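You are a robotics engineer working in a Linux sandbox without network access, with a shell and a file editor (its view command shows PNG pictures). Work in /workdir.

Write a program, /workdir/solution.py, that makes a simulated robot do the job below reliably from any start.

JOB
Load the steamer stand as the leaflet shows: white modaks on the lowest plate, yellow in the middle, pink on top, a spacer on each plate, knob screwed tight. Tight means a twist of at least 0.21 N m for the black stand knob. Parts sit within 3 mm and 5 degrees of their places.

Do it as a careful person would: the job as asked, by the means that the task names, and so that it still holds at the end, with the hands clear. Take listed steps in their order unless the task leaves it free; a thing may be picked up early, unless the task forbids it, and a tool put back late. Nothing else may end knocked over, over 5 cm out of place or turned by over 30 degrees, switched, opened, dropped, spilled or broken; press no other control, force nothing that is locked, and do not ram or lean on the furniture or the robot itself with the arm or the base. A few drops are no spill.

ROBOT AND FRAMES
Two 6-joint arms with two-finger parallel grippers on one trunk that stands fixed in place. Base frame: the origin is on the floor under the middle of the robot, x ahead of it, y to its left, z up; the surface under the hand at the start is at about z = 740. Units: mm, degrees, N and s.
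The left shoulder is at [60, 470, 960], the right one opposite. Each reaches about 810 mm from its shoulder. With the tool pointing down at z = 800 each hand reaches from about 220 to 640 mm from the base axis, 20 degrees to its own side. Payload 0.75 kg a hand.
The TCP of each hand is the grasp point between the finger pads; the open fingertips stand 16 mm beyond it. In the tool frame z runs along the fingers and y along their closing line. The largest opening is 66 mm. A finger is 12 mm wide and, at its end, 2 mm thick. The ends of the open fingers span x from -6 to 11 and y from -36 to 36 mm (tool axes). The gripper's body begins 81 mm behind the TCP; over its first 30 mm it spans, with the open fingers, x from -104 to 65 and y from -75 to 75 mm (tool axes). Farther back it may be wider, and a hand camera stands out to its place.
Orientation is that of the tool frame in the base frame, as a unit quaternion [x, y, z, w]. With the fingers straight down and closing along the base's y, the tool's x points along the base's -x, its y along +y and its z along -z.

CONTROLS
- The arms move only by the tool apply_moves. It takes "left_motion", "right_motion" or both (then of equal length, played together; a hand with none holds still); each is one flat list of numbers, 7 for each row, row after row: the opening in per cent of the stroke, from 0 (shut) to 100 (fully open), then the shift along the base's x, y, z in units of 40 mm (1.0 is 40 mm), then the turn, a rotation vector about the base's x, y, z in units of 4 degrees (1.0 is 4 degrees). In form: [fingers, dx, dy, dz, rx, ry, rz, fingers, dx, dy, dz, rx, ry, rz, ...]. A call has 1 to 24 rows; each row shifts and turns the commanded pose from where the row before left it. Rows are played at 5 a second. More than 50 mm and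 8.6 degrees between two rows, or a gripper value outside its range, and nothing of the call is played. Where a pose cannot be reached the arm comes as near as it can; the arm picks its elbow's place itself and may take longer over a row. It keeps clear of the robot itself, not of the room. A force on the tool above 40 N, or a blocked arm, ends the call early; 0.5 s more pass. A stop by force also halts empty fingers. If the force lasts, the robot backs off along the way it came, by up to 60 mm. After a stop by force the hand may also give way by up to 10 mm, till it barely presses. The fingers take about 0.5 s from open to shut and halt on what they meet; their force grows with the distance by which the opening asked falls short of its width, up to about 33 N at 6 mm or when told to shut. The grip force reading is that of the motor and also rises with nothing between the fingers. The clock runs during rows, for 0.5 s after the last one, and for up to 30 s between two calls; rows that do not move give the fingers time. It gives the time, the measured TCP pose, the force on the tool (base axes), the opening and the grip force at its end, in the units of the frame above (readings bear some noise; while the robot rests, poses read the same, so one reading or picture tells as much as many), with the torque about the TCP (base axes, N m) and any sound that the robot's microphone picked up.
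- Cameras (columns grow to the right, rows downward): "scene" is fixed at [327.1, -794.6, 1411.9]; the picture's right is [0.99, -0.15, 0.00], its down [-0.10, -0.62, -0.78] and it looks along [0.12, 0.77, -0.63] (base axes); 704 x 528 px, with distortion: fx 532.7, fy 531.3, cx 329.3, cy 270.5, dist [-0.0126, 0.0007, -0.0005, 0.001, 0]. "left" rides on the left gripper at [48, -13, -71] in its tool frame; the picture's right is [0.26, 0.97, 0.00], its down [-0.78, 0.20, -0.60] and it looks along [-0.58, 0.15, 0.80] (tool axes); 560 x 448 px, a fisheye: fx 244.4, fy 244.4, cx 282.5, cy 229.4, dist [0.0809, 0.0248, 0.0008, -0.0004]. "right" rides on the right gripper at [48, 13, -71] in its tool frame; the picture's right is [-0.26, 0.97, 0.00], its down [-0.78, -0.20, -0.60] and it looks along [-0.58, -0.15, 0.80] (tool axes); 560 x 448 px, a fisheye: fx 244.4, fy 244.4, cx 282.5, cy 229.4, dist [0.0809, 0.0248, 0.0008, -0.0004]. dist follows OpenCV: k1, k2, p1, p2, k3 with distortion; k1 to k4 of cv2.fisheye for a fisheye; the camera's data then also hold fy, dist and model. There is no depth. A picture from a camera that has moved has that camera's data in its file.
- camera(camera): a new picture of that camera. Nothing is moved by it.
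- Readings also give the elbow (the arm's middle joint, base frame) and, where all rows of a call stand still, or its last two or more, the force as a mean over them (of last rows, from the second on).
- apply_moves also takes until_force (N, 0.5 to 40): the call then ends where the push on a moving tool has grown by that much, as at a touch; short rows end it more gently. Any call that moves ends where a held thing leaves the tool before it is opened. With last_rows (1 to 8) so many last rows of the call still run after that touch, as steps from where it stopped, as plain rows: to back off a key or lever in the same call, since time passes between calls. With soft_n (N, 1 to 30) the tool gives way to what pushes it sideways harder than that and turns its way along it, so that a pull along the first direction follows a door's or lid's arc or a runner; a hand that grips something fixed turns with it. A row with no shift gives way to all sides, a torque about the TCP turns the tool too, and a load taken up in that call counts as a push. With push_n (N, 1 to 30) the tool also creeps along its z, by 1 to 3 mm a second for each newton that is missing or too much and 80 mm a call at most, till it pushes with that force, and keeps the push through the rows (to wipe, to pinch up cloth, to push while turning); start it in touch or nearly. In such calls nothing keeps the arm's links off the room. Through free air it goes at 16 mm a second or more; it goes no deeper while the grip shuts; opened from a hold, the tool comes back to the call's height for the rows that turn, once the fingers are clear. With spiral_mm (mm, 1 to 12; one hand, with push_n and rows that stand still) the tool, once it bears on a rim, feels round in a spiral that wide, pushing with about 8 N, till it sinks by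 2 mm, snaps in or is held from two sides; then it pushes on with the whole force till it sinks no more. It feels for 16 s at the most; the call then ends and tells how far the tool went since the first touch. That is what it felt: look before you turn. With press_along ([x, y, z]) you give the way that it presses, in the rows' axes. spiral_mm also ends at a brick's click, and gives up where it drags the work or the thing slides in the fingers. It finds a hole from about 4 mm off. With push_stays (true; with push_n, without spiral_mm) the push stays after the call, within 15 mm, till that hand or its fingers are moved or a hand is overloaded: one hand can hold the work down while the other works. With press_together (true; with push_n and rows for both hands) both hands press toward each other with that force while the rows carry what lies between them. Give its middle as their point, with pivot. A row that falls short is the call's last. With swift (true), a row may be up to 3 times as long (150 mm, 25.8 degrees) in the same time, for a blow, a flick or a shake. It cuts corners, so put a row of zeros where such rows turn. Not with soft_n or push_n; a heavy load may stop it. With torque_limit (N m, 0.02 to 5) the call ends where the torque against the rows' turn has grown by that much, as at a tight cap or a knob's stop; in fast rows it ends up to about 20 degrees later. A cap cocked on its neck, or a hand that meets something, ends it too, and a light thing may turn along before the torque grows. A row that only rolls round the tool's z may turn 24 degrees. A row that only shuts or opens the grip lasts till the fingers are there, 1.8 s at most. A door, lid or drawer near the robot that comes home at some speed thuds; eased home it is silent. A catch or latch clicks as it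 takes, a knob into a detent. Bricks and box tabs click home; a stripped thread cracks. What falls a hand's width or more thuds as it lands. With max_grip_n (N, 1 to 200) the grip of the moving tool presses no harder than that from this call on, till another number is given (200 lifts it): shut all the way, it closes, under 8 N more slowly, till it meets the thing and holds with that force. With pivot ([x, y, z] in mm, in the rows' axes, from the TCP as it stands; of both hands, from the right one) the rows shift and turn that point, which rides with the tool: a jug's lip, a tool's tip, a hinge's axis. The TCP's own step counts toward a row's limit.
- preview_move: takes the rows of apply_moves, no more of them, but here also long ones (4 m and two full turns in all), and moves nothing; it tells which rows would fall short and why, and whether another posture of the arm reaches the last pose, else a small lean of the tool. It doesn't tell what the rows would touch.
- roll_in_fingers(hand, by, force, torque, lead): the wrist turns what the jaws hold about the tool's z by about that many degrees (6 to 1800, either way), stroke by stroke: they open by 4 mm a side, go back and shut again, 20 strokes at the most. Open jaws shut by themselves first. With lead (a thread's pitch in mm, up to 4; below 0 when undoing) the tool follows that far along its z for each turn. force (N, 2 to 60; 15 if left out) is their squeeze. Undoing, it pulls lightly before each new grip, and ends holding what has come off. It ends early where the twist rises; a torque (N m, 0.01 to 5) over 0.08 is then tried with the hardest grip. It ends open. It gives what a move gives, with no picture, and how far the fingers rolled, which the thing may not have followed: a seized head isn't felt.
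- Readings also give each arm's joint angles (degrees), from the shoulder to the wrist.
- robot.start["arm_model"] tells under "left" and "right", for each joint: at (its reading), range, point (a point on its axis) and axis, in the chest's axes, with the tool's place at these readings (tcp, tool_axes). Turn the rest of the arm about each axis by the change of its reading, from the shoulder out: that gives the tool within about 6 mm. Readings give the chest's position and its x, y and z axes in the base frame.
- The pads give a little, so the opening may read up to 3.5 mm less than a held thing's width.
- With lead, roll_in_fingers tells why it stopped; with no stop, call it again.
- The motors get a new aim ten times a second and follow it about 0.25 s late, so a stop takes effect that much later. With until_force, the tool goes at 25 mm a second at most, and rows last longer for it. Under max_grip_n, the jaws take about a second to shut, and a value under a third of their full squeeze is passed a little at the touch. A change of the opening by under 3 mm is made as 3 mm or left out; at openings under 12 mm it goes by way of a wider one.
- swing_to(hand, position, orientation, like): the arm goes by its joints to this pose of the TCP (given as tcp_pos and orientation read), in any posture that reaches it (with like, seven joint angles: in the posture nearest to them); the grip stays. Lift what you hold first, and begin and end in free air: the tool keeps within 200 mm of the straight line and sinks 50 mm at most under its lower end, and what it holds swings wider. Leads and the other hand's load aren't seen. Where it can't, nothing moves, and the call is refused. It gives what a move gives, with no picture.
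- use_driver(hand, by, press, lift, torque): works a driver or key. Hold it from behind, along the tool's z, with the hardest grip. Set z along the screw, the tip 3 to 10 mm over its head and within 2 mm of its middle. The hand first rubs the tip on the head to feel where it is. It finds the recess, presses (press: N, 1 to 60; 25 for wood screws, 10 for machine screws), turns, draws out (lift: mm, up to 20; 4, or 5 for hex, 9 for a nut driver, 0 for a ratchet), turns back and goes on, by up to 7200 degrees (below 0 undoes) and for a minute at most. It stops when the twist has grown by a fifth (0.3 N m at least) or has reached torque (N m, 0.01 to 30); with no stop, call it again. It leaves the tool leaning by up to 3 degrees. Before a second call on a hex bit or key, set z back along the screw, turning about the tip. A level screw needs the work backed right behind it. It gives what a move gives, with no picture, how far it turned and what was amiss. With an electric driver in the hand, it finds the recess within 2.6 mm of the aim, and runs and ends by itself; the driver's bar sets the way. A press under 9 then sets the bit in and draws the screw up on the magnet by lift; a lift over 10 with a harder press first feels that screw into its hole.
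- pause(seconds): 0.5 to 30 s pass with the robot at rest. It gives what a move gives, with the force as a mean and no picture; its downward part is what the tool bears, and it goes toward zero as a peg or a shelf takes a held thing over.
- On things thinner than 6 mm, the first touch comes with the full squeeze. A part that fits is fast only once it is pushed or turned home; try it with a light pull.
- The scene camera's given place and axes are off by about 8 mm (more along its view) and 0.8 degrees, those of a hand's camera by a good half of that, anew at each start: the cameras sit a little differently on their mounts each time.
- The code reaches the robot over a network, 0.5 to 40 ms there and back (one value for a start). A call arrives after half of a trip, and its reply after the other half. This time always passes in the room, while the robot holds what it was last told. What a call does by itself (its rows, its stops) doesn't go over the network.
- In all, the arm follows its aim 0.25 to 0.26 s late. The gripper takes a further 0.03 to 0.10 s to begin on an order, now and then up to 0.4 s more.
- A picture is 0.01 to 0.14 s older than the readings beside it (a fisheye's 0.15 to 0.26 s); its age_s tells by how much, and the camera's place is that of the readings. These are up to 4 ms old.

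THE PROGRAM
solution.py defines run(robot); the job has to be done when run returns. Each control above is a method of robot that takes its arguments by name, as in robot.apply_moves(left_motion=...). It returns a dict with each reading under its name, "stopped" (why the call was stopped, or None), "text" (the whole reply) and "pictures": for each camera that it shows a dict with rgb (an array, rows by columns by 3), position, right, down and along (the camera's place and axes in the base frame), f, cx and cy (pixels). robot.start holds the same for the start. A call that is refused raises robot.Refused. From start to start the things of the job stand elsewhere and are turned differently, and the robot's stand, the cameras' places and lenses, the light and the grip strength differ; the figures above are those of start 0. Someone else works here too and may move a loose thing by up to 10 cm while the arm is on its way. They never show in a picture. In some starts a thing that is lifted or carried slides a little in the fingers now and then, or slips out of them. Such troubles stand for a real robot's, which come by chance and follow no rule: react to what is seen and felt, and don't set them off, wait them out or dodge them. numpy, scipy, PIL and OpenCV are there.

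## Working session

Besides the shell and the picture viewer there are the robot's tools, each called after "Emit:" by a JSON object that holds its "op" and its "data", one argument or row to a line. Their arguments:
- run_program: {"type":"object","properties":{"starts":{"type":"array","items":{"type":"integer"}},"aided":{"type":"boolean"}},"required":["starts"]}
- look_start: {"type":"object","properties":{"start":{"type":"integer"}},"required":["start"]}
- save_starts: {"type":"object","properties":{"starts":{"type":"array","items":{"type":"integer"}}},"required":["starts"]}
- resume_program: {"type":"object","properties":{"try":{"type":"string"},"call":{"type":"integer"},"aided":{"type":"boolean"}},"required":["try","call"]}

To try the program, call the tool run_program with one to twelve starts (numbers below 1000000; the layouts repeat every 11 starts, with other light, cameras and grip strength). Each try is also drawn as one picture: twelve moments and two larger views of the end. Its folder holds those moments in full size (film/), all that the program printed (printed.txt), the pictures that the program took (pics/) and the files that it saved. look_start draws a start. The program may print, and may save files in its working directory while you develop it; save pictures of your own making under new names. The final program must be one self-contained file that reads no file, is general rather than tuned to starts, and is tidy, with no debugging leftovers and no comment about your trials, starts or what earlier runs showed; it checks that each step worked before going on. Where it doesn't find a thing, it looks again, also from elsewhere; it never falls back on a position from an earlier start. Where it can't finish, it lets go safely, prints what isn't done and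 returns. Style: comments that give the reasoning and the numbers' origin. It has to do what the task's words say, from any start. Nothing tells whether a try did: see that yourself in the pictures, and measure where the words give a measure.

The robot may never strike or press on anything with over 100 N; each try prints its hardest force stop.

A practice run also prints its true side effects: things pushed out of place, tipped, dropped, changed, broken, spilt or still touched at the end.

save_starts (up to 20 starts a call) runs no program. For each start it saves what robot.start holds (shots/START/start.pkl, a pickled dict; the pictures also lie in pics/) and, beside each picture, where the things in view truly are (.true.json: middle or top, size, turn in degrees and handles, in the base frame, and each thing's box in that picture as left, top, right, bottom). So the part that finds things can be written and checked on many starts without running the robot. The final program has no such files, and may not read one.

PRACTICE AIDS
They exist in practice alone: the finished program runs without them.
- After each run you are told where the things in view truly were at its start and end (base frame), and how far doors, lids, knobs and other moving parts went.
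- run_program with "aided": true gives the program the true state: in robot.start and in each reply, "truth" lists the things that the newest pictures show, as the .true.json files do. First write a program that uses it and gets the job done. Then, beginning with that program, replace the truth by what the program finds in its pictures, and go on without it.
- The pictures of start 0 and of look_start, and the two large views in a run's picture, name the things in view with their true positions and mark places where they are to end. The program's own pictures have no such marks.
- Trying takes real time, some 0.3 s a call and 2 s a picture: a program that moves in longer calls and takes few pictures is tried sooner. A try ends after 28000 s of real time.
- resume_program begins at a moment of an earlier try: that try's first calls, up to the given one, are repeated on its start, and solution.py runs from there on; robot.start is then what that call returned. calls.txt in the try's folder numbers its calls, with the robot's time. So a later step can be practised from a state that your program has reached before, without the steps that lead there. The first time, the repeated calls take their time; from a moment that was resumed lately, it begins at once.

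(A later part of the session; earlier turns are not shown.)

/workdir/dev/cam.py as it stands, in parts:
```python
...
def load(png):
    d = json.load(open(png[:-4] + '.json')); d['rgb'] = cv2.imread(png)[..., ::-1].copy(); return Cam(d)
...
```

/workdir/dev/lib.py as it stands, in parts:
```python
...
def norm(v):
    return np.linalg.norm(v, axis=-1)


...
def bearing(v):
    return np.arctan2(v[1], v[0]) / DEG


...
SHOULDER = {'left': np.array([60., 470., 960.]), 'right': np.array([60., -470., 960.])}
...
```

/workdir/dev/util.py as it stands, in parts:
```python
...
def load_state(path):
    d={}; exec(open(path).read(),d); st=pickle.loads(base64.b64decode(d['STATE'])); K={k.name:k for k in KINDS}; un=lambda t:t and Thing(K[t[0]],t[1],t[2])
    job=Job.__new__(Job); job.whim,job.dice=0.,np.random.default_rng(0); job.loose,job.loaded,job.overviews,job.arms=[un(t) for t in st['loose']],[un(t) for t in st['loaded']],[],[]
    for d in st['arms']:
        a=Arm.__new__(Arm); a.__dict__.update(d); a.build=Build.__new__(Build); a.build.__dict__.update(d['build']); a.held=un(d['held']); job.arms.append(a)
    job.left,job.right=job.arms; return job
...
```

```bash
cd /workdir && cat dev/z_dev.py dev/e9.py dev/ed.py dev/util.py; ls runs | tail -20
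```

```text
# ================================================================= development only
import resource, pickle, base64, sys, time, traceback, zlib
np.set_printoptions(precision=1, suppress=True, linewidth=220)
class Dev:
    moves = []
    log, calls, clock, truth, gauge, job, fits = [], 0, 0, [], None, None, []
class Proxy:
    def __init__(s, r): s.r, s.start, s.Refused = r, r.start, r.Refused
    def __getattr__(s, name):
        def call(**k):
            Dev.calls += 1
            rep = getattr(s.r, name)(**k); Dev.clock = rep.get('clock', Dev.clock); Dev.last = rep
            if 'truth' in rep: t = rep['truth']; Dev.truth = t if isinstance(t, list) else sum(t.values(), [])
            extra = [l for l in rep['text'].split('\n') if l.strip() and not l.startswith(('left', 'right', 'chest', 'clock', 'truth'))]
            if name != 'camera' and extra: say('  !!', name, [l[:200] for l in extra[:6]])
            return rep
        return call
TRACE = open('trace.txt', 'w')
def say(*a): print(f'[{Dev.calls} {Dev.clock:.0f}s]', *a, file=TRACE, flush=True)
def caller(n=2):
    f = sys._getframe(n); out = []
    while f and len(out) < 2:
        if f.f_code.co_name not in ('wrapped', '<listcomp>', 'refit_'): out.append(f.f_code.co_name)
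        f = f.f_back
    return '<'.join(out)
def true_near(kind, p):
    if Dev.gauge is None or not Dev.truth: return ''
    w = 'foot' if kind is STAND else kind.name
    T = [(rz(Dev.gauge[0]) @ np.array(t['centre'], float) + Dev.gauge[1] - UP * t['size'][2] / 2, t) for t in Dev.truth if w in t['name']]
    if not T: return ''
    c, t = min(T, key=lambda ct: norm(ct[0] - p)); return f'| est-true {p - c} tilt {t.get("tilt")}'
_look = Arm.look
def look(s):
    v = _look(s); v.n = Dev.calls; pic = dict(Dev.last['pictures'][s.side]); pic['rgb'] = None
    Dev.log.append(dict(n=v.n, tag=caller(), side=s.side, pic=pic, q=s.q.copy(), opening=s.opening, build=dict(s.build.__dict__, x=s.build.x.copy()), truth=Dev.truth)); return v
Arm.look = look
_refit = refit
def refit_(view, kind, p, R, prior, reach, *a):
    f = _refit(view, kind, p, R, prior, reach, *a); Dev.fits.append((view.n, kind.name, p, R, prior, reach, caller()))
    if not f: say('  ', caller(), kind.name, 'NO FIT', p, true_near(kind, p)); return f
    q, Q = f.pose(); d = np.r_[q - p, rotvec(Q @ R.T)]
    say('  ', caller(), kind.name, q, 'lean %.1f' % lean(Q), 'd', d, f'holes {f.holes}' if kind is PLATE else f'seen {f.seen:.2f} share {f.share:.2f} fill {f.fill:.2f}', *(['hold', f.in_tool()[0]] if 'hold' in caller() else []), true_near(kind, q)); return f
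refit = refit_
_settle = Arm.settle
def settle(s, p, R, tolerance=(.7, 1.5, 1., 2.), point=np.zeros(3), tries=8):
    n = Dev.calls; ok = _settle(s, p, R, tolerance, point, tries); say('   settle', ok, Dev.calls - n, s.miss(p, R, point)); return ok
Arm.settle = settle
_sink = Arm.sink
def sink(s, d, *a):
    z = s.pose()[0]; _sink(s, d, *a); say('   sink %.1f' % d, *a, s.pose()[0] - z, 'F', s.reply[s.side + '_contact_force'])
Arm.sink = sink
_roll = Arm.roll
def roll(s, to, pace, *a, **k):
    r = _roll(s, to, pace, *a, **k); say('   roll %.0f' % to, '%.1f' % s.q[5], s.pose()[0], 'M', s.reply[s.side + '_moment'][2], s.opening); return r
Arm.roll = roll
_follow = Arm.follow
def follow(s, path, free=True, **k):
    q0, bias = s.q.copy(), s.bias.copy(); _follow(s, path, free, **k); Dev.moves.append((Dev.calls, s.side, caller(), free, q0, np.array(path[-2:]), len(path), s.q.copy(), bias, s.payload))
Arm.follow = follow
_fingers = Arm.fingers
def fingers(s, width, *a, **k):
    w = _fingers(s, width, *a, **k)
    if width < 34: say('   shut', w, s.reply[s.side + '_gripper_force'], 'q', s.q.round())
    return w
Arm.fingers = fingers
_sight_rod = Job.sight_rod
def sight_rod(s, view):
    p = s.all(STAND)[0].p; r = _sight_rod(s, view); ac = np.cross(UP, unit(at_height(p - view.p, 0))); say('   rod', None if r is None else '%.2f at %.0f' % ((r - p) @ ac, bearing(ac))); return r
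Job.sight_rod = sight_rod
def true_cup(thing):
    try:
        W = lambda t: rz(Dev.gauge[0]) @ np.array(t['centre'], float) + Dev.gauge[1]
        m = min((t for t in Dev.truth if 'modak' in t['name']), key=lambda t: norm(W(t) - thing.p - 20 * UP)); P = min((t for t in Dev.truth if 'plate' in t['name']), key=lambda t: norm(W(t) - thing.p))
        d = (np.array(m['centre'], float) - P['centre']) @ rz(bearing(Dev.job.top_plate().R[:, 0]) + wrap(P['yaw'] + 45 - bearing(Dev.job.top_plate().R[:, 0]), 90)); d = d - [0, 0, 10]
        return f"TRUE {min(d - CUPS, key=norm)} tilt {m['tilt']}"
    except Exception as e: return ''
def traced(name):
    f = getattr(Job, name)
    def wrapped(s, *a, **k):
        say(name, *[getattr(x, 'name', None) or getattr(x, 'side', None) or (f'{x.kind.name} {x.p}' if isinstance(x, Thing) else ('h%.0f t%.0f' % (bearing(np.cross(x[:, 1], UP)), 180 - lean(x)) if np.shape(x) == (3, 3) else '')) for x in a])
        r = f(s, *a, **k)
        if isinstance(r, (np.ndarray, float)): say(' ->', name, r)
        if name in ('carry_modak', 'check_modak'): P = s.top_plate(); say(' -> placed', min((a[0].p - P.p) @ P.R - CUPS, key=norm), a[0].checked, true_cup(a[0]))
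        return r
    setattr(Job, name, wrapped)
for name in 'bring_stand thread fill carry_modak take set_aside locate_rod search set_knob tighten knob_height recover check_modak'.split():
    if hasattr(Job, name): traced(name)
def show_map(job):
    for kind in KINDS: say('map', kind.name, len(job.all(kind)), *[t.p[:2].round() for t in job.all(kind)])
def set_gauge(job, truth):
    M = np.array([t.p[:2] for t in job.all(PLATE)]); P = [t['centre'] for t in truth if 'plate' in t['name']]
    if len(M) < 2 or not P: return
    T = np.array([min(P, key=lambda c: norm(m - c[:2]))[:2] for m in M], float); a, b = T - T.mean(0), M - M.mean(0)
    ang = np.degrees(np.arctan2((a[:, 0] * b[:, 1] - a[:, 1] * b[:, 0]).sum(), (a * b).sum())); Dev.gauge = (ang, np.r_[M.mean(0), 0] - rz(ang) @ np.r_[T.mean(0), 0]); say('gauge %.2f' % ang, Dev.gauge[1])
def checkpoint(job, step):
    pack = lambda t: t and (t.kind.name, t.p, t.R)
    st = dict(bare=job.bare > .5, step=step, calls=Dev.calls, gauge=Dev.gauge, loose=[pack(t) for t in job.loose], loaded=[pack(t) for t in job.loaded],
              arms=[dict({k: v for k, v in a.__dict__.items() if k not in ('robot', 'reply', 'build', 'held', 'origin')}, build=a.build.__dict__, held=pack(a.held)) for a in job.arms])
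    open(f'state_{step}.py', 'w').write('STATE = %r\n' % base64.b64encode(pickle.dumps(st))); say('CHECKPOINT', step, 'MB', resource.getrusage(0).ru_maxrss // 1024, 'cpu %.0f' % time.process_time()); dev_save()
def restore(robot, text):
    st = pickle.loads(base64.b64decode(text)); K = {k.name: k for k in KINDS}; un = lambda t: t and Thing(K[t[0]], t[1], t[2])
    job = Job.__new__(Job); job.robot = robot; job.whim, job.dice = 0., np.random.default_rng(0); job.loose, job.loaded, job.bare, job.arms = [un(t) for t in st['loose']], [un(t) for t in st['loaded']], st['bare'].astype(np.float32), []
    Dev.calls, Dev.gauge = st['calls'], st['gauge']; rep = robot.start if 'left_opening' in robot.start and 'left_joint angles' in robot.start else robot.pause(seconds=.5)
    for d in st['arms']:
        a = Arm.__new__(Arm); a.__dict__.update(d); a.robot = robot; a.build = Build.__new__(Build); a.build.__dict__.update(d['build']); a.held = un(d['held']); a.adrift = d.get('adrift', False); a.note(rep); job.arms.append(a)
    job.left, job.right = job.arms; return job, st['step']
def dev_save(): pickle.dump(dict(log=Dev.log, fits=Dev.fits, moves=Dev.moves), open('log.pkl', 'wb'))
def run(robot):
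    robot = Proxy(robot); job, first = restore(robot, STATE) if robot.start['clock'] > 1 else (Job(robot), 0); Dev.job = job
    def logged(step):
        def f(*a):
            try: return step(*a)
            except Trouble as e: say('TROUBLE', e); print(Dev.calls, str(e)[:70]); robot.camera(camera='scene'); dev_save(); raise
        return f
    job.recover = logged(job.recover)
    try:
        for k, (name, step, *a) in list(enumerate(job.steps()))[first:LAST]:
            S = job.attempt(logged(step), *a)
            if k == 0:
                show_map(job); set_gauge(job, sum((e['truth'] for e in Dev.log), []))
                say('chi', np.percentile([f.chi for L in S.views.values() for m, f in L], [50, 75, 90, 100]), len(S.marks), [a.build in S.fingers for a in job.arms]); del S
            checkpoint(job, k + 1)
    except Exception: traceback.print_exc(file=TRACE); print('FAILED', traceback.format_exc().split('\n')[-2]); robot.camera(camera='scene')
    finally: dev_save(); TRACE.flush()
LAST = 99
def sub(p, pairs):
    s=open(p).read()
    for a,b in pairs:
        if isinstance(a,tuple): i=s.index(a[0]); a=s[i:s.index(a[1],i) if a[1] else None]
        assert s.count(a)==1,(p,a[:60],s.count(a)); s=s.replace(a,b)
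    open(p,'w').write(s)
import pickle, sys, base64, json, time
sys.path.insert(0,'/workdir/dev')
from lib import *
from cam import zoom, dots, save
np.set_printoptions(precision=2, suppress=True, linewidth=200)
def views(run, n):
    start=pickle.load(open(f'/workdir/shots/{n}/start.pkl','rb')); out=[]
    for tag,h,rep,q,op,x in pickle.load(open(f'/workdir/runs/{run}/log.pkl','rb')):
        if h=='scene': continue
        b=Build(h,start); b.x=x; v=View(rep['pictures'][h],b,q,op); v.tag=tag; t=rep.get('truth',[]); v.truth=t if isinstance(t,list) else sum(t.values(),[]); out.append(v)
    return out
def side(v,p,w=30,lo=-8,hi=48,k=12):
    """picture rectified on the vertical plane through p that faces the camera"""
    d=unit(at_height(p-v.p,0)); e=np.cross(d,UP); s=np.arange(-w*k,w*k+1)/k; z=np.arange(hi*k,lo*k-1,-1)/k
    X=p+s[None,:,None]*e+z[:,None,None]*UP
    im=cv2.remap(v.rgb,v.project(X).astype(np.float32),None,cv2.INTER_CUBIC).clip(0,255).astype(np.uint8)
    for i in range(-w,w+1,5):
        for j in range(0,hi,5): cv2.circle(im,((i+w)*k,(hi-j)*k),1,(255,0,0),-1)
    return im
import glob
def rundir(run): return glob.glob(f'/workdir/runs/{run}*')[0]
@functools.lru_cache(None)
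def runlog(run):
    d=rundir(run); L=pickle.load(open(d+'/log.pkl','rb'))
    files=sorted((f for f in glob.glob(d+'/pics/*.png') if 'scene' not in f and '/000_' not in f),key=lambda f:int(f.split('/')[-1].split('_')[0]))
    if L['log'][0]['n']>12: files=files[-len(L['log']):]
    K={k.name:k for k in KINDS}
    return {e['n']:(e,f) for e,f in zip(L['log'],files)},[(f[0],K[f[1]],*f[2:]) for f in L['fits']]
@functools.lru_cache(6)
def getview(run,n):
    e,f=runlog(run)[0][n]; pic=dict(e['pic'],rgb=cv2.imread(f)[...,::-1].copy())
    b=Build.__new__(Build); b.__dict__.update(e['build']); v=View(pic,b,e['q'],e['opening']); v.tag,v.truth,v.n=e['tag'],e['truth'],e['n']; return v
def overlay(v,kind,p,R,col=(255,0,0),im=None,k=1.5):
    box=(0,0,560,448)
    if im is None: im=zoom(v.rgb.astype(np.uint8),box,k)
    if kind is PLATE: X=np.vstack([HOLES,np.repeat(CUPS,36,0)+CUP_RIM*UP+CUP_RADIUS*np.tile(ring(1,0,36),(4,1))])@R.T+p
    else: X=silhouette(v,kind,p,R)[0]@R.T+p
    dots(im,v.project(X[v.shows(X)]),box,k,col,1.2); return im
def grid(ims,c=2):
    ims=ims+[ims[0]*0]*(-len(ims)%c); save('/workdir/v/m.png',np.vstack([np.hstack(ims[i:i+c]) for i in range(0,len(ims),c)]))
def load_state(path):
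    d={}; exec(open(path).read(),d); st=pickle.loads(base64.b64decode(d['STATE'])); K={k.name:k for k in KINDS}; un=lambda t:t and Thing(K[t[0]],t[1],t[2])
    job=Job.__new__(Job); job.whim,job.dice=0.,np.random.default_rng(0); job.loose,job.loaded,job.overviews,job.arms=[un(t) for t in st['loose']],[un(t) for t in st['loaded']],[],[]
    for d in st['arms']:
        a=Arm.__new__(Arm); a.__dict__.update(d); a.build=Build.__new__(Build); a.build.__dict__.update(d['build']); a.held=un(d['held']); job.arms.append(a)
    job.left,job.right=job.arms; return job
def scenes(run): return [cv2.imread(f)[...,::-1].copy() for f in sorted(glob.glob(rundir(run)+'/pics/*scene.png'),key=lambda f:int(f.split('/')[-1].split('_')[0]))[1:]]
def jsonview(run,name,state,opening):
    d=rundir(run); pic=json.load(open(f'{d}/pics/{name}.json')); pic={k:(np.array(v) if isinstance(v,list) else v) for k,v in pic.items()}; pic['rgb']=cv2.imread(f'{d}/pics/{name}.png')[...,::-1].copy(); pic.setdefault('f',pic.get('fx'))
    job=load_state(f'{d}/state_{state}.py'); side=name.split('_')[1]; b=getattr(job,side).build
    R=picture_axes(pic)@b.lens_R.T; q=ideal_joints(side,pic['position']-R@b.lens_p,R); v=View(pic,b,q,opening); v.job=job; return v
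Build.balance=np.ones(3)
025_start10
025_start2
025_start3
025_start4
025_start5
025_start6
025_start7
025_start8
025_start9
026_start1
026_start10
026_start3
026_start5
026_start8
027_start11
027_start13
027_start15
027_start17
027_start18
027_start20
```

```bash
cd /workdir && for s in 11 13 15 18 20; do echo "== $s"; n=$(grep -n "thread knob" runs/027_start$s/trace.txt | head -1 | cut -d: -f1); tail -n +$n runs/027_start$s/trace.txt | grep -E "sink|settle|check_hold|see_seated|knob_height|TROUBLE|locate_rod" | head -16 | cut -c1-200; done
```

```text
== 11
[633 1276s] locate_rod h-90 t52
[639 1287s]  -> locate_rod [314.5 -18.1 740. ]
[645 1299s]    settle True 1 [-0.  -0.4 -1.1 -0.1  0.1 -0.8]
[648 1302s]    settle True 2 [ 0.1 -1.   0.1 -0.6 -0.1 -1.3]
[652 1308s]    check_hold<take knob [521.3 337.7 785.7] lean 1.2 d [ 0.1 -0.1  0.1  0.6  0.  -0.2] seen 0.92 share 0.68 fill 0.97 hold [16.3 -0.  17.6] 
[655 1314s]    check_hold<put_on_rod knob [315.9 -16.4 963.2] lean 1.1 d [0.1 0.2 0.  0.7 0.2 0.5] seen 0.94 share 0.73 fill 0.99 hold [16.4  0.1 17.5] 
[657 1318s]    settle True 1 [-0.2  0.1  1.1 -0.2  0.2  0.7]
[658 1321s]    sink 9.0 [ 0.1 -0.3 -3.4] F [-0.5, 2.0, 4.6]
[659 1325s]    sink 14.0 0.6 [ 1.  -0.2 -1.1] F [-3.8, 8.3, 6.9]
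[660 1330s]    sink 24.0 1.5 [ 0.2 -3.7 -3.2] F [0.7, 2.8, 11.1]
[664 1336s]    see_seated<put_on_rod knob [314.2 -15.6 934.2] lean 0.2 d [-0.3  2.5  1.2 -0.2  0.   0.7] seen 1.00 share 0.61 fill 0.91 
[666 1343s] knob_height
[668 1348s]    see_plate<knob_height plate [314.2 -18.8 874. ] lean 0.1 d [-0.1 -0.3 -0.3 -0.   0.1  0.1] holes 19 | est-true [ 1. -1.  0.] tilt 0
[668 1348s]    knob_height<tighten knob [314.2 -18.8 934.2] lean 0.1 d [ 0.   0.   4.1 -0.1 -0.   0. ] seen 1.00 share 0.73 fill 1.00 
[668 1348s]  -> knob_height 8.12623080285249
[672 1356s]    settle True 2 [-0.7 -0.5  1.3  0.4  0.4  0.4]
== 13
[687 1468s] locate_rod h-85 t52
[693 1479s]  -> locate_rod [311.5 -16.1 740. ]
[699 1492s]    settle True 2 [ 0.1 -0.1 -0.4  0.1 -0.  -0.4]
[701 1494s]    settle True 1 [ 0.3  0.3 -0.8 -0.   0.3 -0.2]
[705 1500s]    check_hold<take knob [346.3 334.7 786.9] lean 3.0 d [-0.8 -0.5  0.9  2.3 -1.9 -0.1] seen 0.88 share 0.57 fill 1.00 hold [17.  -0.3 16.8] 
[707 1505s]    check_hold<put_on_rod knob [314.2 -13.6 965.5] lean 1.4 d [-0.1  0.  -0.2  1.   0.9  0. ] seen 0.88 share 0.66 fill 0.99 hold [17.1 -0.4 16.9] 
[709 1510s]    settle True 1 [ 0.2  0.3 -0.7 -0.1 -0.4  0.2]
[710 1512s]    sink 9.0 [ 0.4  0.6 -6.9] F [-0.5, -1.9, 0.7]
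[711 1517s]    sink 14.0 0.6 [ 0.2 -0.3 -5.4] F [-3.5, 4.8, 2.7]
[715 1524s]    see_seated<put_on_rod knob [311.1 -12.9 934.6] lean 0.3 d [-0.4  3.2  1.6 -0.2 -0.2 -0. ] seen 1.00 share 0.72 fill 0.99 
[717 1530s] knob_height
[719 1535s]    see_plate<knob_height plate [311.  -17.3 874. ] lean 0.1 d [-0.5 -1.3 -0.1 -0.2  0.1  0. ] holes 20 | est-true [-0.4  0.7 -0. ] tilt 0
[719 1535s]    knob_height<tighten knob [311.1 -17.4 934.5] lean 0.0 d [ 0.1 -0.1  4.6 -0.  -0.  -0. ] seen 1.00 share 0.77 fill 1.00 
[719 1535s]  -> knob_height 8.569921932303622
[729 1553s]    settle True 8 [-0.1 -0.6  0.7 -0.5  0.9  0. ]
[746 1583s]    settle True 0 [-0.1 -0.9  0.8 -0.3  0.7 -0. ]
== 15
[623 1313s] locate_rod h-85 t52
[629 1324s]  -> locate_rod [317.2 -23.2 740. ]
[635 1339s]    settle True 1 [-0.2  0.8  0.4  0.4 -0.   0.6]
[639 1344s]    check_hold<take knob [474.1 417.6 787.4] lean 0.8 d [0.3 0.1 0.3 0.5 0.3 0.1] seen 0.91 share 0.69 fill 1.00 hold [18.5 -0.2 18. ] 
[642 1353s]    check_hold<put_on_rod knob [317.2 -25.  965.2] lean 0.8 d [-0.1  0.  -0.1 -0.4  0.4  0.7] seen 0.91 share 0.79 fill 0.97 hold [18.6 -0.3 18. ] 
[644 1358s]    settle True 1 [ 0.3 -0.1 -0.5  0.1 -0.2  0.1]
[645 1360s]    sink 9.0 [ 0.2 -0.6 -4. ] F [-2.2, 1.1, 1.0]
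[646 1365s]    sink 14.0 0.6 [ 1.1 -2.2 -0.4] F [-0.4, 0.1, 3.3]
[647 1369s]    sink 24.0 1.5 [ 1.4 -5.6 -2.2] F [0.2, -2.3, 7.4]
[648 1373s]    sink -17.6 [-0.5  0.8 17.8] F [3.2, -2.0, -1.3]
[649 1373s]    check_hold<put_on_rod knob [319.4 -31.7 957.3] lean 1.2 d [ 0.2 -0.2  2.   2.5 -0.7 -0.5] seen 0.88 share 0.61 fill 1.00 hold [16.8 -0.1 16.9] 
[654 1381s]    settle True 4 [-0.1 -0.5 -0.  -0.2  0.1 -0.2]
[655 1384s]    sink 9.0 [ 0.  -0.7 -4.8] F [2.7, -3.2, 1.1]
[656 1388s]    sink 14.0 0.6 [ 0.3 -0.1 -2. ] F [-2.3, 2.3, 3.3]
[657 1392s]    sink 24.0 1.5 [ 1.  -2.2  0.1] F [-3.6, 5.1, 11.6]
[658 1396s]    sink -18.2 [-0.9  0.4 22. ] F [5.3, -5.0, 0.3]
== 18
[621 1311s] locate_rod h-40 t52
[627 1322s]  -> locate_rod [309.3 -10.7 740. ]
[633 1335s]    settle True 1 [ 0.3 -0.7 -0.  -0.5 -0.2 -0.2]
[635 1337s]    settle True 1 [ 0.   0.2  0.1 -0.  -0.2 -0.1]
[639 1342s]    check_hold<take knob [383.6 332.4 788.8] lean 1.1 d [ 0.4  0.4  0.5  0.   0.3 -0.3] seen 0.88 share 0.79 fill 1.00 hold [16.9 -0.2 17.1] 
[642 1349s]    check_hold<put_on_rod knob [308.2 -14.5 965.1] lean 0.6 d [ 0.  -0.1 -0.  -0.3  0.5  0.3] seen 0.88 share 0.73 fill 0.98 hold [16.9 -0.2 17.2] 
[646 1356s]    settle True 3 [-0.5  0.1 -0.9  0.4  0.1 -0. ]
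[647 1358s]    sink 9.0 [ 1.  -0.8 -5.8] F [1.0, -4.9, 1.0]
[648 1363s]    sink 14.0 0.6 [ 2.  -2.5 -0.3] F [0.3, -3.4, 6.8]
[649 1367s]    sink 24.0 1.5 [ 3.9 -4.6 -2. ] F [1.9, -4.3, 8.2]
[653 1374s]    see_seated<put_on_rod knob NO FIT [309.3 -10.7 933. ] 
[655 1377s]    see_seated<thread knob NO FIT [309.3 -10.7 933. ] 
[657 1381s]    see_seated<thread knob NO FIT [309.3 -10.7 933. ] 
[659 1385s]    see_seated<thread knob NO FIT [309.3 -10.7 933. ] 
[659 1385s] TROUBLE the knob does not sit on the rod
[694 1456s] TROUBLE no knob is in sight
== 20
[553 1161s] locate_rod h-85 t52
[559 1172s]  -> locate_rod [312.9 -16.1 740. ]
[565 1184s]    settle True 1 [ 0.3  0.2  0.3  0.2  0.4 -0.3]
[567 1186s]    settle True 1 [ 0.1 -1.2 -0.2 -0.3 -0.1 -1.1]
[571 1191s]    check_hold<take knob [562.5 291.4 787. ] lean 0.1 d [-0.2  0.1  0.5  0.1 -0.  -0.5] seen 0.97 share 0.56 fill 0.99 hold [17.1 -0.  16.2] 
[573 1197s]    check_hold<put_on_rod knob [313.4 -16.8 965.7] lean 1.0 d [ 0.1  0.1  0.2 -0.8 -0.2 -0.8] seen 0.98 share 0.65 fill 0.98 hold [17.   0.1 16. ] 
[576 1203s]    settle True 2 [ 0.1  0.4 -0.  -0.4 -0.1  0. ]
[577 1206s]    sink 9.0 [ 0.3 -0.1 -3.5] F [-0.4, 2.2, 3.7]
[578 1210s]    sink 14.0 0.6 [ 1.2 -3.7  0. ] F [-0.3, 0.0, 5.4]
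[579 1214s]    sink 24.0 1.5 [ 1.9 -5.7 -2. ] F [2.7, -4.1, 10.7]
[580 1218s]    sink -16.9 [-1.   0.3 15.4] F [2.5, -3.3, -1.4]
[581 1218s]    check_hold<put_on_rod knob [315.5 -26.6 954.9] lean 1.2 d [ 0.2 -0.3  1.3  2.2 -0.  -0.4] seen 0.98 share 0.49 fill 0.99 hold [15.7  0.2 15.4] 
[584 1224s]    settle True 2 [ 0.5 -0.1 -0.2 -0.6 -0.1 -0.6]
[585 1226s]    sink 9.0 [ 0.5  0.3 -7.7] F [1.1, -0.9, 0.9]
[589 1233s]    see_seated<put_on_rod knob [312.2 -14.2 934.3] lean 0.1 d [-0.7  1.9  1.3 -0.1 -0.1  5.8] seen 1.00 share 0.66 fill 1.00 
[591 1240s] knob_height
```

```bash
cd /workdir && for s in 11 13 15 17 18 20; do echo "== $s"; grep -E "thread |sink" runs/027_start$s/trace.txt | cut -c1-110 | sed 's/ F .*//' | awk '{$1="";$2=""; printf "%s;", $0} END {print ""}' | sed 's/thread/\nthread/g' | sed 's/  */ /g' | cut -c1-260; done
```

```text
== 11
 
thread plate; sink 9.0 [ 0.7 -0.4 -9.4]; sink 14.0 0.6 [ -0.5 0.3 -13.5]; 
thread spacer; sink 9.0 [-0.4 0.1 -7.9]; sink 14.0 0.6 [ -0. -0.4 -12. ]; 
thread plate; sink 9.0 [ 0.7 -0.3 -11.7]; sink 14.0 0.6 [ 0.1 -0.1 -14.5]; 
thread spacer; sink 9.0 [ 0.3 -0.2 -7.7]; sink 14.0 0.6 [ 0. 0.4 -13. ]; 
thread plate; sink 9.0 [-0.4 0.5 -8.7]; sink 14.0 0.6 [ 0.2 0. -10. ]; 
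thread spacer; sink 9.0 [-0.1 -0.4 -5.2]; sink 14.0 0.6 [ 0.2 -0.6 -11.8]; sink 24.0 1.5 [ 0.2 -0.5 -17. ]; 
thread knob; sink 9.0 [ 0.1 -0.3 -3.4]; sink 14.0 0.6 [ 1. -0.2 -1.1]; sink 24.0 1.5 [ 0.2 -3.7 -3.2]; 
thread knob;
== 13
 
thread plate; sink 9.0 [ 0.6 -0.5 -6.6]; sink 14.0 0.6 [ 0.8 0.2 -16.3]; 
thread spacer; sink 9.0 [ -0. 0.3 -10.4]; sink 14.0 0.6 [ 0.2 -0.4 -12.5]; 
thread plate; sink 9.0 [-0.3 0.6 -4.5]; sink 14.0 0.6 [ 1.6 0.5 -13.8]; 
thread spacer; sink 9.0 [ 0.6 -0.5 -7. ]; sink 14.0 0.6 [ -0.4 -1.5 -10.8]; sink 24.0 1.5 [ 0.4 -1. -19.5]; 
thread plate; 
thread plate; sink 9.0 [ 0.2 -0.2 -3.5]; sink 14.0 0.6 [ 0.3 -0.5 -0.6]; sink 24.0 1.5 [-4.2 -2.5 -4. ]; sink -19.5 [-0.2 -0.1 15.9]; sink 12.9 [-2.5 1.4 -8.3]; 
thread plate; sink 9.0 [-0.1 -1.3 -5.6]; sink 14.0 0.6 [ -1.5 -0.7 -11.7]; sink 24.0 1.5 [ 0. -0.4 -22.4]; 
thread spacer; sink 9.0 [ 1. -1.5 -4.8]; sink 14.0 0.6 [ 1.7 -0.1 -12.6]; 
thread knob; sink 9.0 [ 0.4 0.6 -6.9]; sink 14.0 0.6 [ 0.2 -0.3 -5.4];
== 15
 
thread plate; sink 6.0 [-1.1 1.1 -4.3]; sink 9.0 [ 0.1 0.4 -9.3]; sink 14.0 0.6 [ -0.4 -0.6 -10.2]; 
thread spacer; sink 9.0 [ 0.9 -0.8 -6.3]; sink 14.0 0.6 [ 0.1 -0.4 -13. ]; 
thread plate; sink 9.0 [-0.4 0.2 -8. ]; sink 14.0 0.6 [ 0.8 -0.2 -11.8]; 
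thread spacer; sink 9.0 [ 0.5 -0.6 -7.3]; sink 14.0 0.6 [ -0.2 -0.9 -12.9]; 
thread plate; sink 9.0 [-0.4 0.8 -9.1]; sink 14.0 0.6 [ 0.3 -0.7 -11.1]; 
thread spacer; sink 9.0 [ 0.6 -0.3 -4.8]; sink 14.0 0.6 [ 0.6 -0.5 -12.1]; 
thread knob; sink 9.0 [ 0.2 -0.6 -4. ]; sink 14.0 0.6 [ 1.1 -2.2 -0.4]; sink 24.0 1.5 [ 1.4 -5.6 -2.2]; sink -17.6 [-0.5 0.8 17.8]; sink 9.0 [ 0. -0.7 -4.8]; sink 14.0 0.6 [ 0.3 -0.1 -2. ]; sink 24.0 1.5 [ 1. -2.2 0.1]; sink -18.2 [-0.9 0.4 22. ]; sink 9.0 [-0
== 17
 
thread plate; sink 5.4 [-0.4 0.1 -3.6]; sink 9.0 [-0.7 -0.2 -7.4]; sink 14.0 0.6 [ 0.8 0.2 -11.8]; 
thread spacer; sink 9.0 [ 0.3 0.2 -7.3]; sink 14.0 0.6 [ -0.1 -0. -11.7]; 
thread plate; sink 9.0 [ 0.5 -0.2 -10.1]; sink 14.0 0.6 [ 0.2 -0.7 -13.5]; 
thread spacer; 
thread spacer; sink 9.0 [ 0.6 -0.9 -6.3]; sink 14.0 0.6 [ -0.7 -1. -12.8]; 
thread plate; 
thread plate; 
thread plate; 
thread plate; 
thread plate; 
thread plate; 
thread plate; 
thread plate; 
thread plate; 
thread plate;
== 18
 
thread plate; 
thread plate; 
thread plate; sink 9.0 [-0.3 0.2 -8.8]; sink 14.0 0.6 [ 0.6 -0.1 -12.1]; 
thread spacer; sink 9.0 [ 0.6 -0.9 -8. ]; sink 14.0 0.6 [ 0.6 -1.1 -12.1]; 
thread plate; sink 9.0 [-0.5 -0.3 -9.1]; sink 14.0 0.6 [ -0.3 -0.9 -14.1]; 
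thread spacer; sink 9.0 [-0. -0.3 -6.5]; sink 14.0 0.6 [ 0.4 -1.5 -11.5]; 
thread plate; sink 9.0 [-0.5 -0.9 -9.8]; sink 14.0 0.6 [ 1.1 0.1 -13.6]; 
thread spacer; sink 9.0 [-0.1 -0.6 -7.3]; sink 14.0 0.6 [ 1.4 0.5 -11.3]; sink 10.0 1.0 [ 0.4 -0.1 -3.9]; 
thread knob; sink 9.0 [ 1. -0.8 -5.8]; sink 14.0 0.6 [ 2. -2.5 -0.3]; sink 24.0 1.5 [ 3.9 -4.6 -2. ]; see_seated<
thread knob NO FIT [309.3 -10.7 933. ]; see_seated<
thread knob NO FIT [309.3 -10.7 933. ]; see_seated<
thread knob NO FIT [309.3 -10.7 933. ]; 
thread knob; 
thread knob; 
thread knob; 
thread knob; 
thread knob; 
thread knob; 
thread knob; 
thread knob; 
thread knob;
== 20
 
thread plate; sink 9.0 [ 0.6 -1. -7.3]; sink 14.0 0.6 [ -0.2 0.7 -15.3]; 
thread spacer; sink 9.0 [ 0.4 -0.7 -6.5]; sink 14.0 0.6 [ -0.2 -0.5 -12.7]; 
thread plate; sink 9.0 [-0.5 -0.2 -9.5]; sink 14.0 0.6 [ 0.7 -0.4 -14.6]; 
thread spacer; sink 9.0 [ 0. -1.4 -6. ]; sink 14.0 0.6 [ 0.2 -0.5 -11.9]; sink 24.0 1.5 [ 0.6 -0.6 -14.4]; 
thread plate; sink 9.0 [-0.3 -0.6 -6.9]; sink 14.0 0.6 [ -0.7 -0.6 -14.7]; 
thread spacer; sink 9.0 [ 0.2 -0.3 -9.4]; sink 14.0 0.6 [ 0.5 -0.5 -11.8]; 
thread knob; sink 9.0 [ 0.3 -0.1 -3.5]; sink 14.0 0.6 [ 1.2 -3.7 0. ]; sink 24.0 1.5 [ 1.9 -5.7 -2. ]; sink -16.9 [-1. 0.3 15.4]; sink 9.0 [ 0.5 0.3 -7.7];
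```

```bash
cd /workdir && grep -E "CHECKPOINT|TROUBLE|^\[[0-9]+ [0-9]+s\] map" runs/027_start17/trace.txt | cut -c1-160 | head -30; python3 - <<'E'
import sys; sys.path.insert(0,'dev')
from util import *
job=load_state('runs/027_start17/state_7.py')
for t in job.loose: print(t.kind.name,t.p,'%.0f %.0f'%(norm((t.p-SHOULDER['left'])[:2]),norm((t.p-SHOULDER['right'])[:2])), '%.0f'%bearing(t.R[:,0]))
import glob,json
for n in range(11):
    T=json.load(open(glob.glob(f'shots/{n}/pics/*scene*.true.json')[0])) if glob.glob(f'shots/{n}/pics/*scene*.true.json') else json.load(open(glob.glob(f'shots/{n}/**/*scene*true.json',recursive=True)[0]))
    T=T if isinstance(T,list) else T.get('things',T)
    print(n,[(t['name'][:8],np.round(t['centre'][:2]).astype(int).tolist(),int(norm(np.array(t['centre'][:2])-SHOULDER['left'][:2]))) for t in T if 'plate' in t['name']])
E
```

```text
[55 154s] map plate 3 [709. 270.] [690.  72.] [397.  27.]
[55 154s] map stand 1 [ 654. -123.]
[55 154s] map spacer 4 [500. 371.] [382. 242.] [382. 211.] [429. 223.]
[55 154s] map knob 1 [495. 216.]
[55 154s] map white modak 4 [ 488. -431.] [ 696. -277.] [ 700. -349.] [ 481. -286.]
[55 154s] map yellow modak 4 [ 703. -420.] [ 625. -280.] [ 561. -427.] [ 630. -353.]
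[55 154s] map pink modak 4 [ 631. -422.] [ 553. -284.] [ 557. -355.] [ 485. -358.]
[55 154s] CHECKPOINT 1 MB 338 cpu 27
[124 319s] CHECKPOINT 2 MB 338 cpu 30
[158 391s] CHECKPOINT 3 MB 338 cpu 31
[280 625s] CHECKPOINT 4 MB 338 cpu 43
[312 688s] CHECKPOINT 5 MB 338 cpu 44
[327 719s] TROUBLE the left arm was stopped: stopped in row 7 (left hand): the held thing left the tool; the commanded pose is now the measured one
[373 813s] CHECKPOINT 6 MB 338 cpu 46
[467 996s] CHECKPOINT 7 MB 338 cpu 55
[467 996s] TROUBLE no plate is within reach
[486 1034s] TROUBLE no plate is within reach
[505 1071s] TROUBLE no plate is within reach
[524 1108s] TROUBLE no plate is within reach
[543 1147s] TROUBLE no plate is within reach
[562 1184s] TROUBLE no plate is within reach
[581 1222s] TROUBLE no plate is within reach
[600 1259s] TROUBLE no plate is within reach
[619 1297s] TROUBLE no plate is within reach
[638 1334s] TROUBLE no plate is within reach
pink modak [ 631.48 -422.32  745.  ] 1060 573 -0
pink modak [ 552.95 -283.58  745.  ] 900 527 0
pink modak [ 556.6  -354.72  745.  ] 963 510 0
stand [313.53 -17.97 740.  ] 550 518 0
pink modak [ 485.19 -357.91  745.  ] 931 440 -0
plate [689.67  71.62 740.  ] 745 831 -26
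spacer [380.43 210.76 740.  ] 412 752 0
knob [495.2  216.55 740.  ] 504 813 -0
0 [('steamer ', [435, 147], 494), ('steamer ', [692, 129], 718), ('steamer ', [681, 376], 628)]
1 [('steamer ', [461, 67], 568), ('steamer ', [671, 102], 713), ('steamer ', [666, 368], 614)]
2 [('steamer ', [458, 172], 497), ('steamer ', [689, 114], 722), ('steamer ', [758, 330], 711)]
3 [('steamer ', [431, 99], 524), ('steamer ', [689, 116], 721), ('steamer ', [626, 376], 573)]
4 [('steamer ', [410, 126], 490), ('steamer ', [616, 159], 637), ('steamer ', [754, 402], 697)]
5 [('steamer ', [513, 245], 505), ('steamer ', [737, 226], 719), ('steamer ', [773, 467], 713)]
6 [('steamer ', [388, 36], 544), ('steamer ', [680, 85], 729), ('steamer ', [696, 284], 662)]
7 [('steamer ', [422, 212], 444), ('steamer ', [686, 221], 673), ('steamer ', [741, 466], 681)]
8 [('steamer ', [392, -23], 594), ('steamer ', [647, 86], 701), ('steamer ', [653, 331], 609)]
9 [('steamer ', [462, 125], 529), ('steamer ', [680, 135], 704), ('steamer ', [717, 355], 666)]
10 [('steamer ', [457, 196], 482), ('steamer ', [687, 168], 695), ('steamer ', [682, 405], 625)]
```

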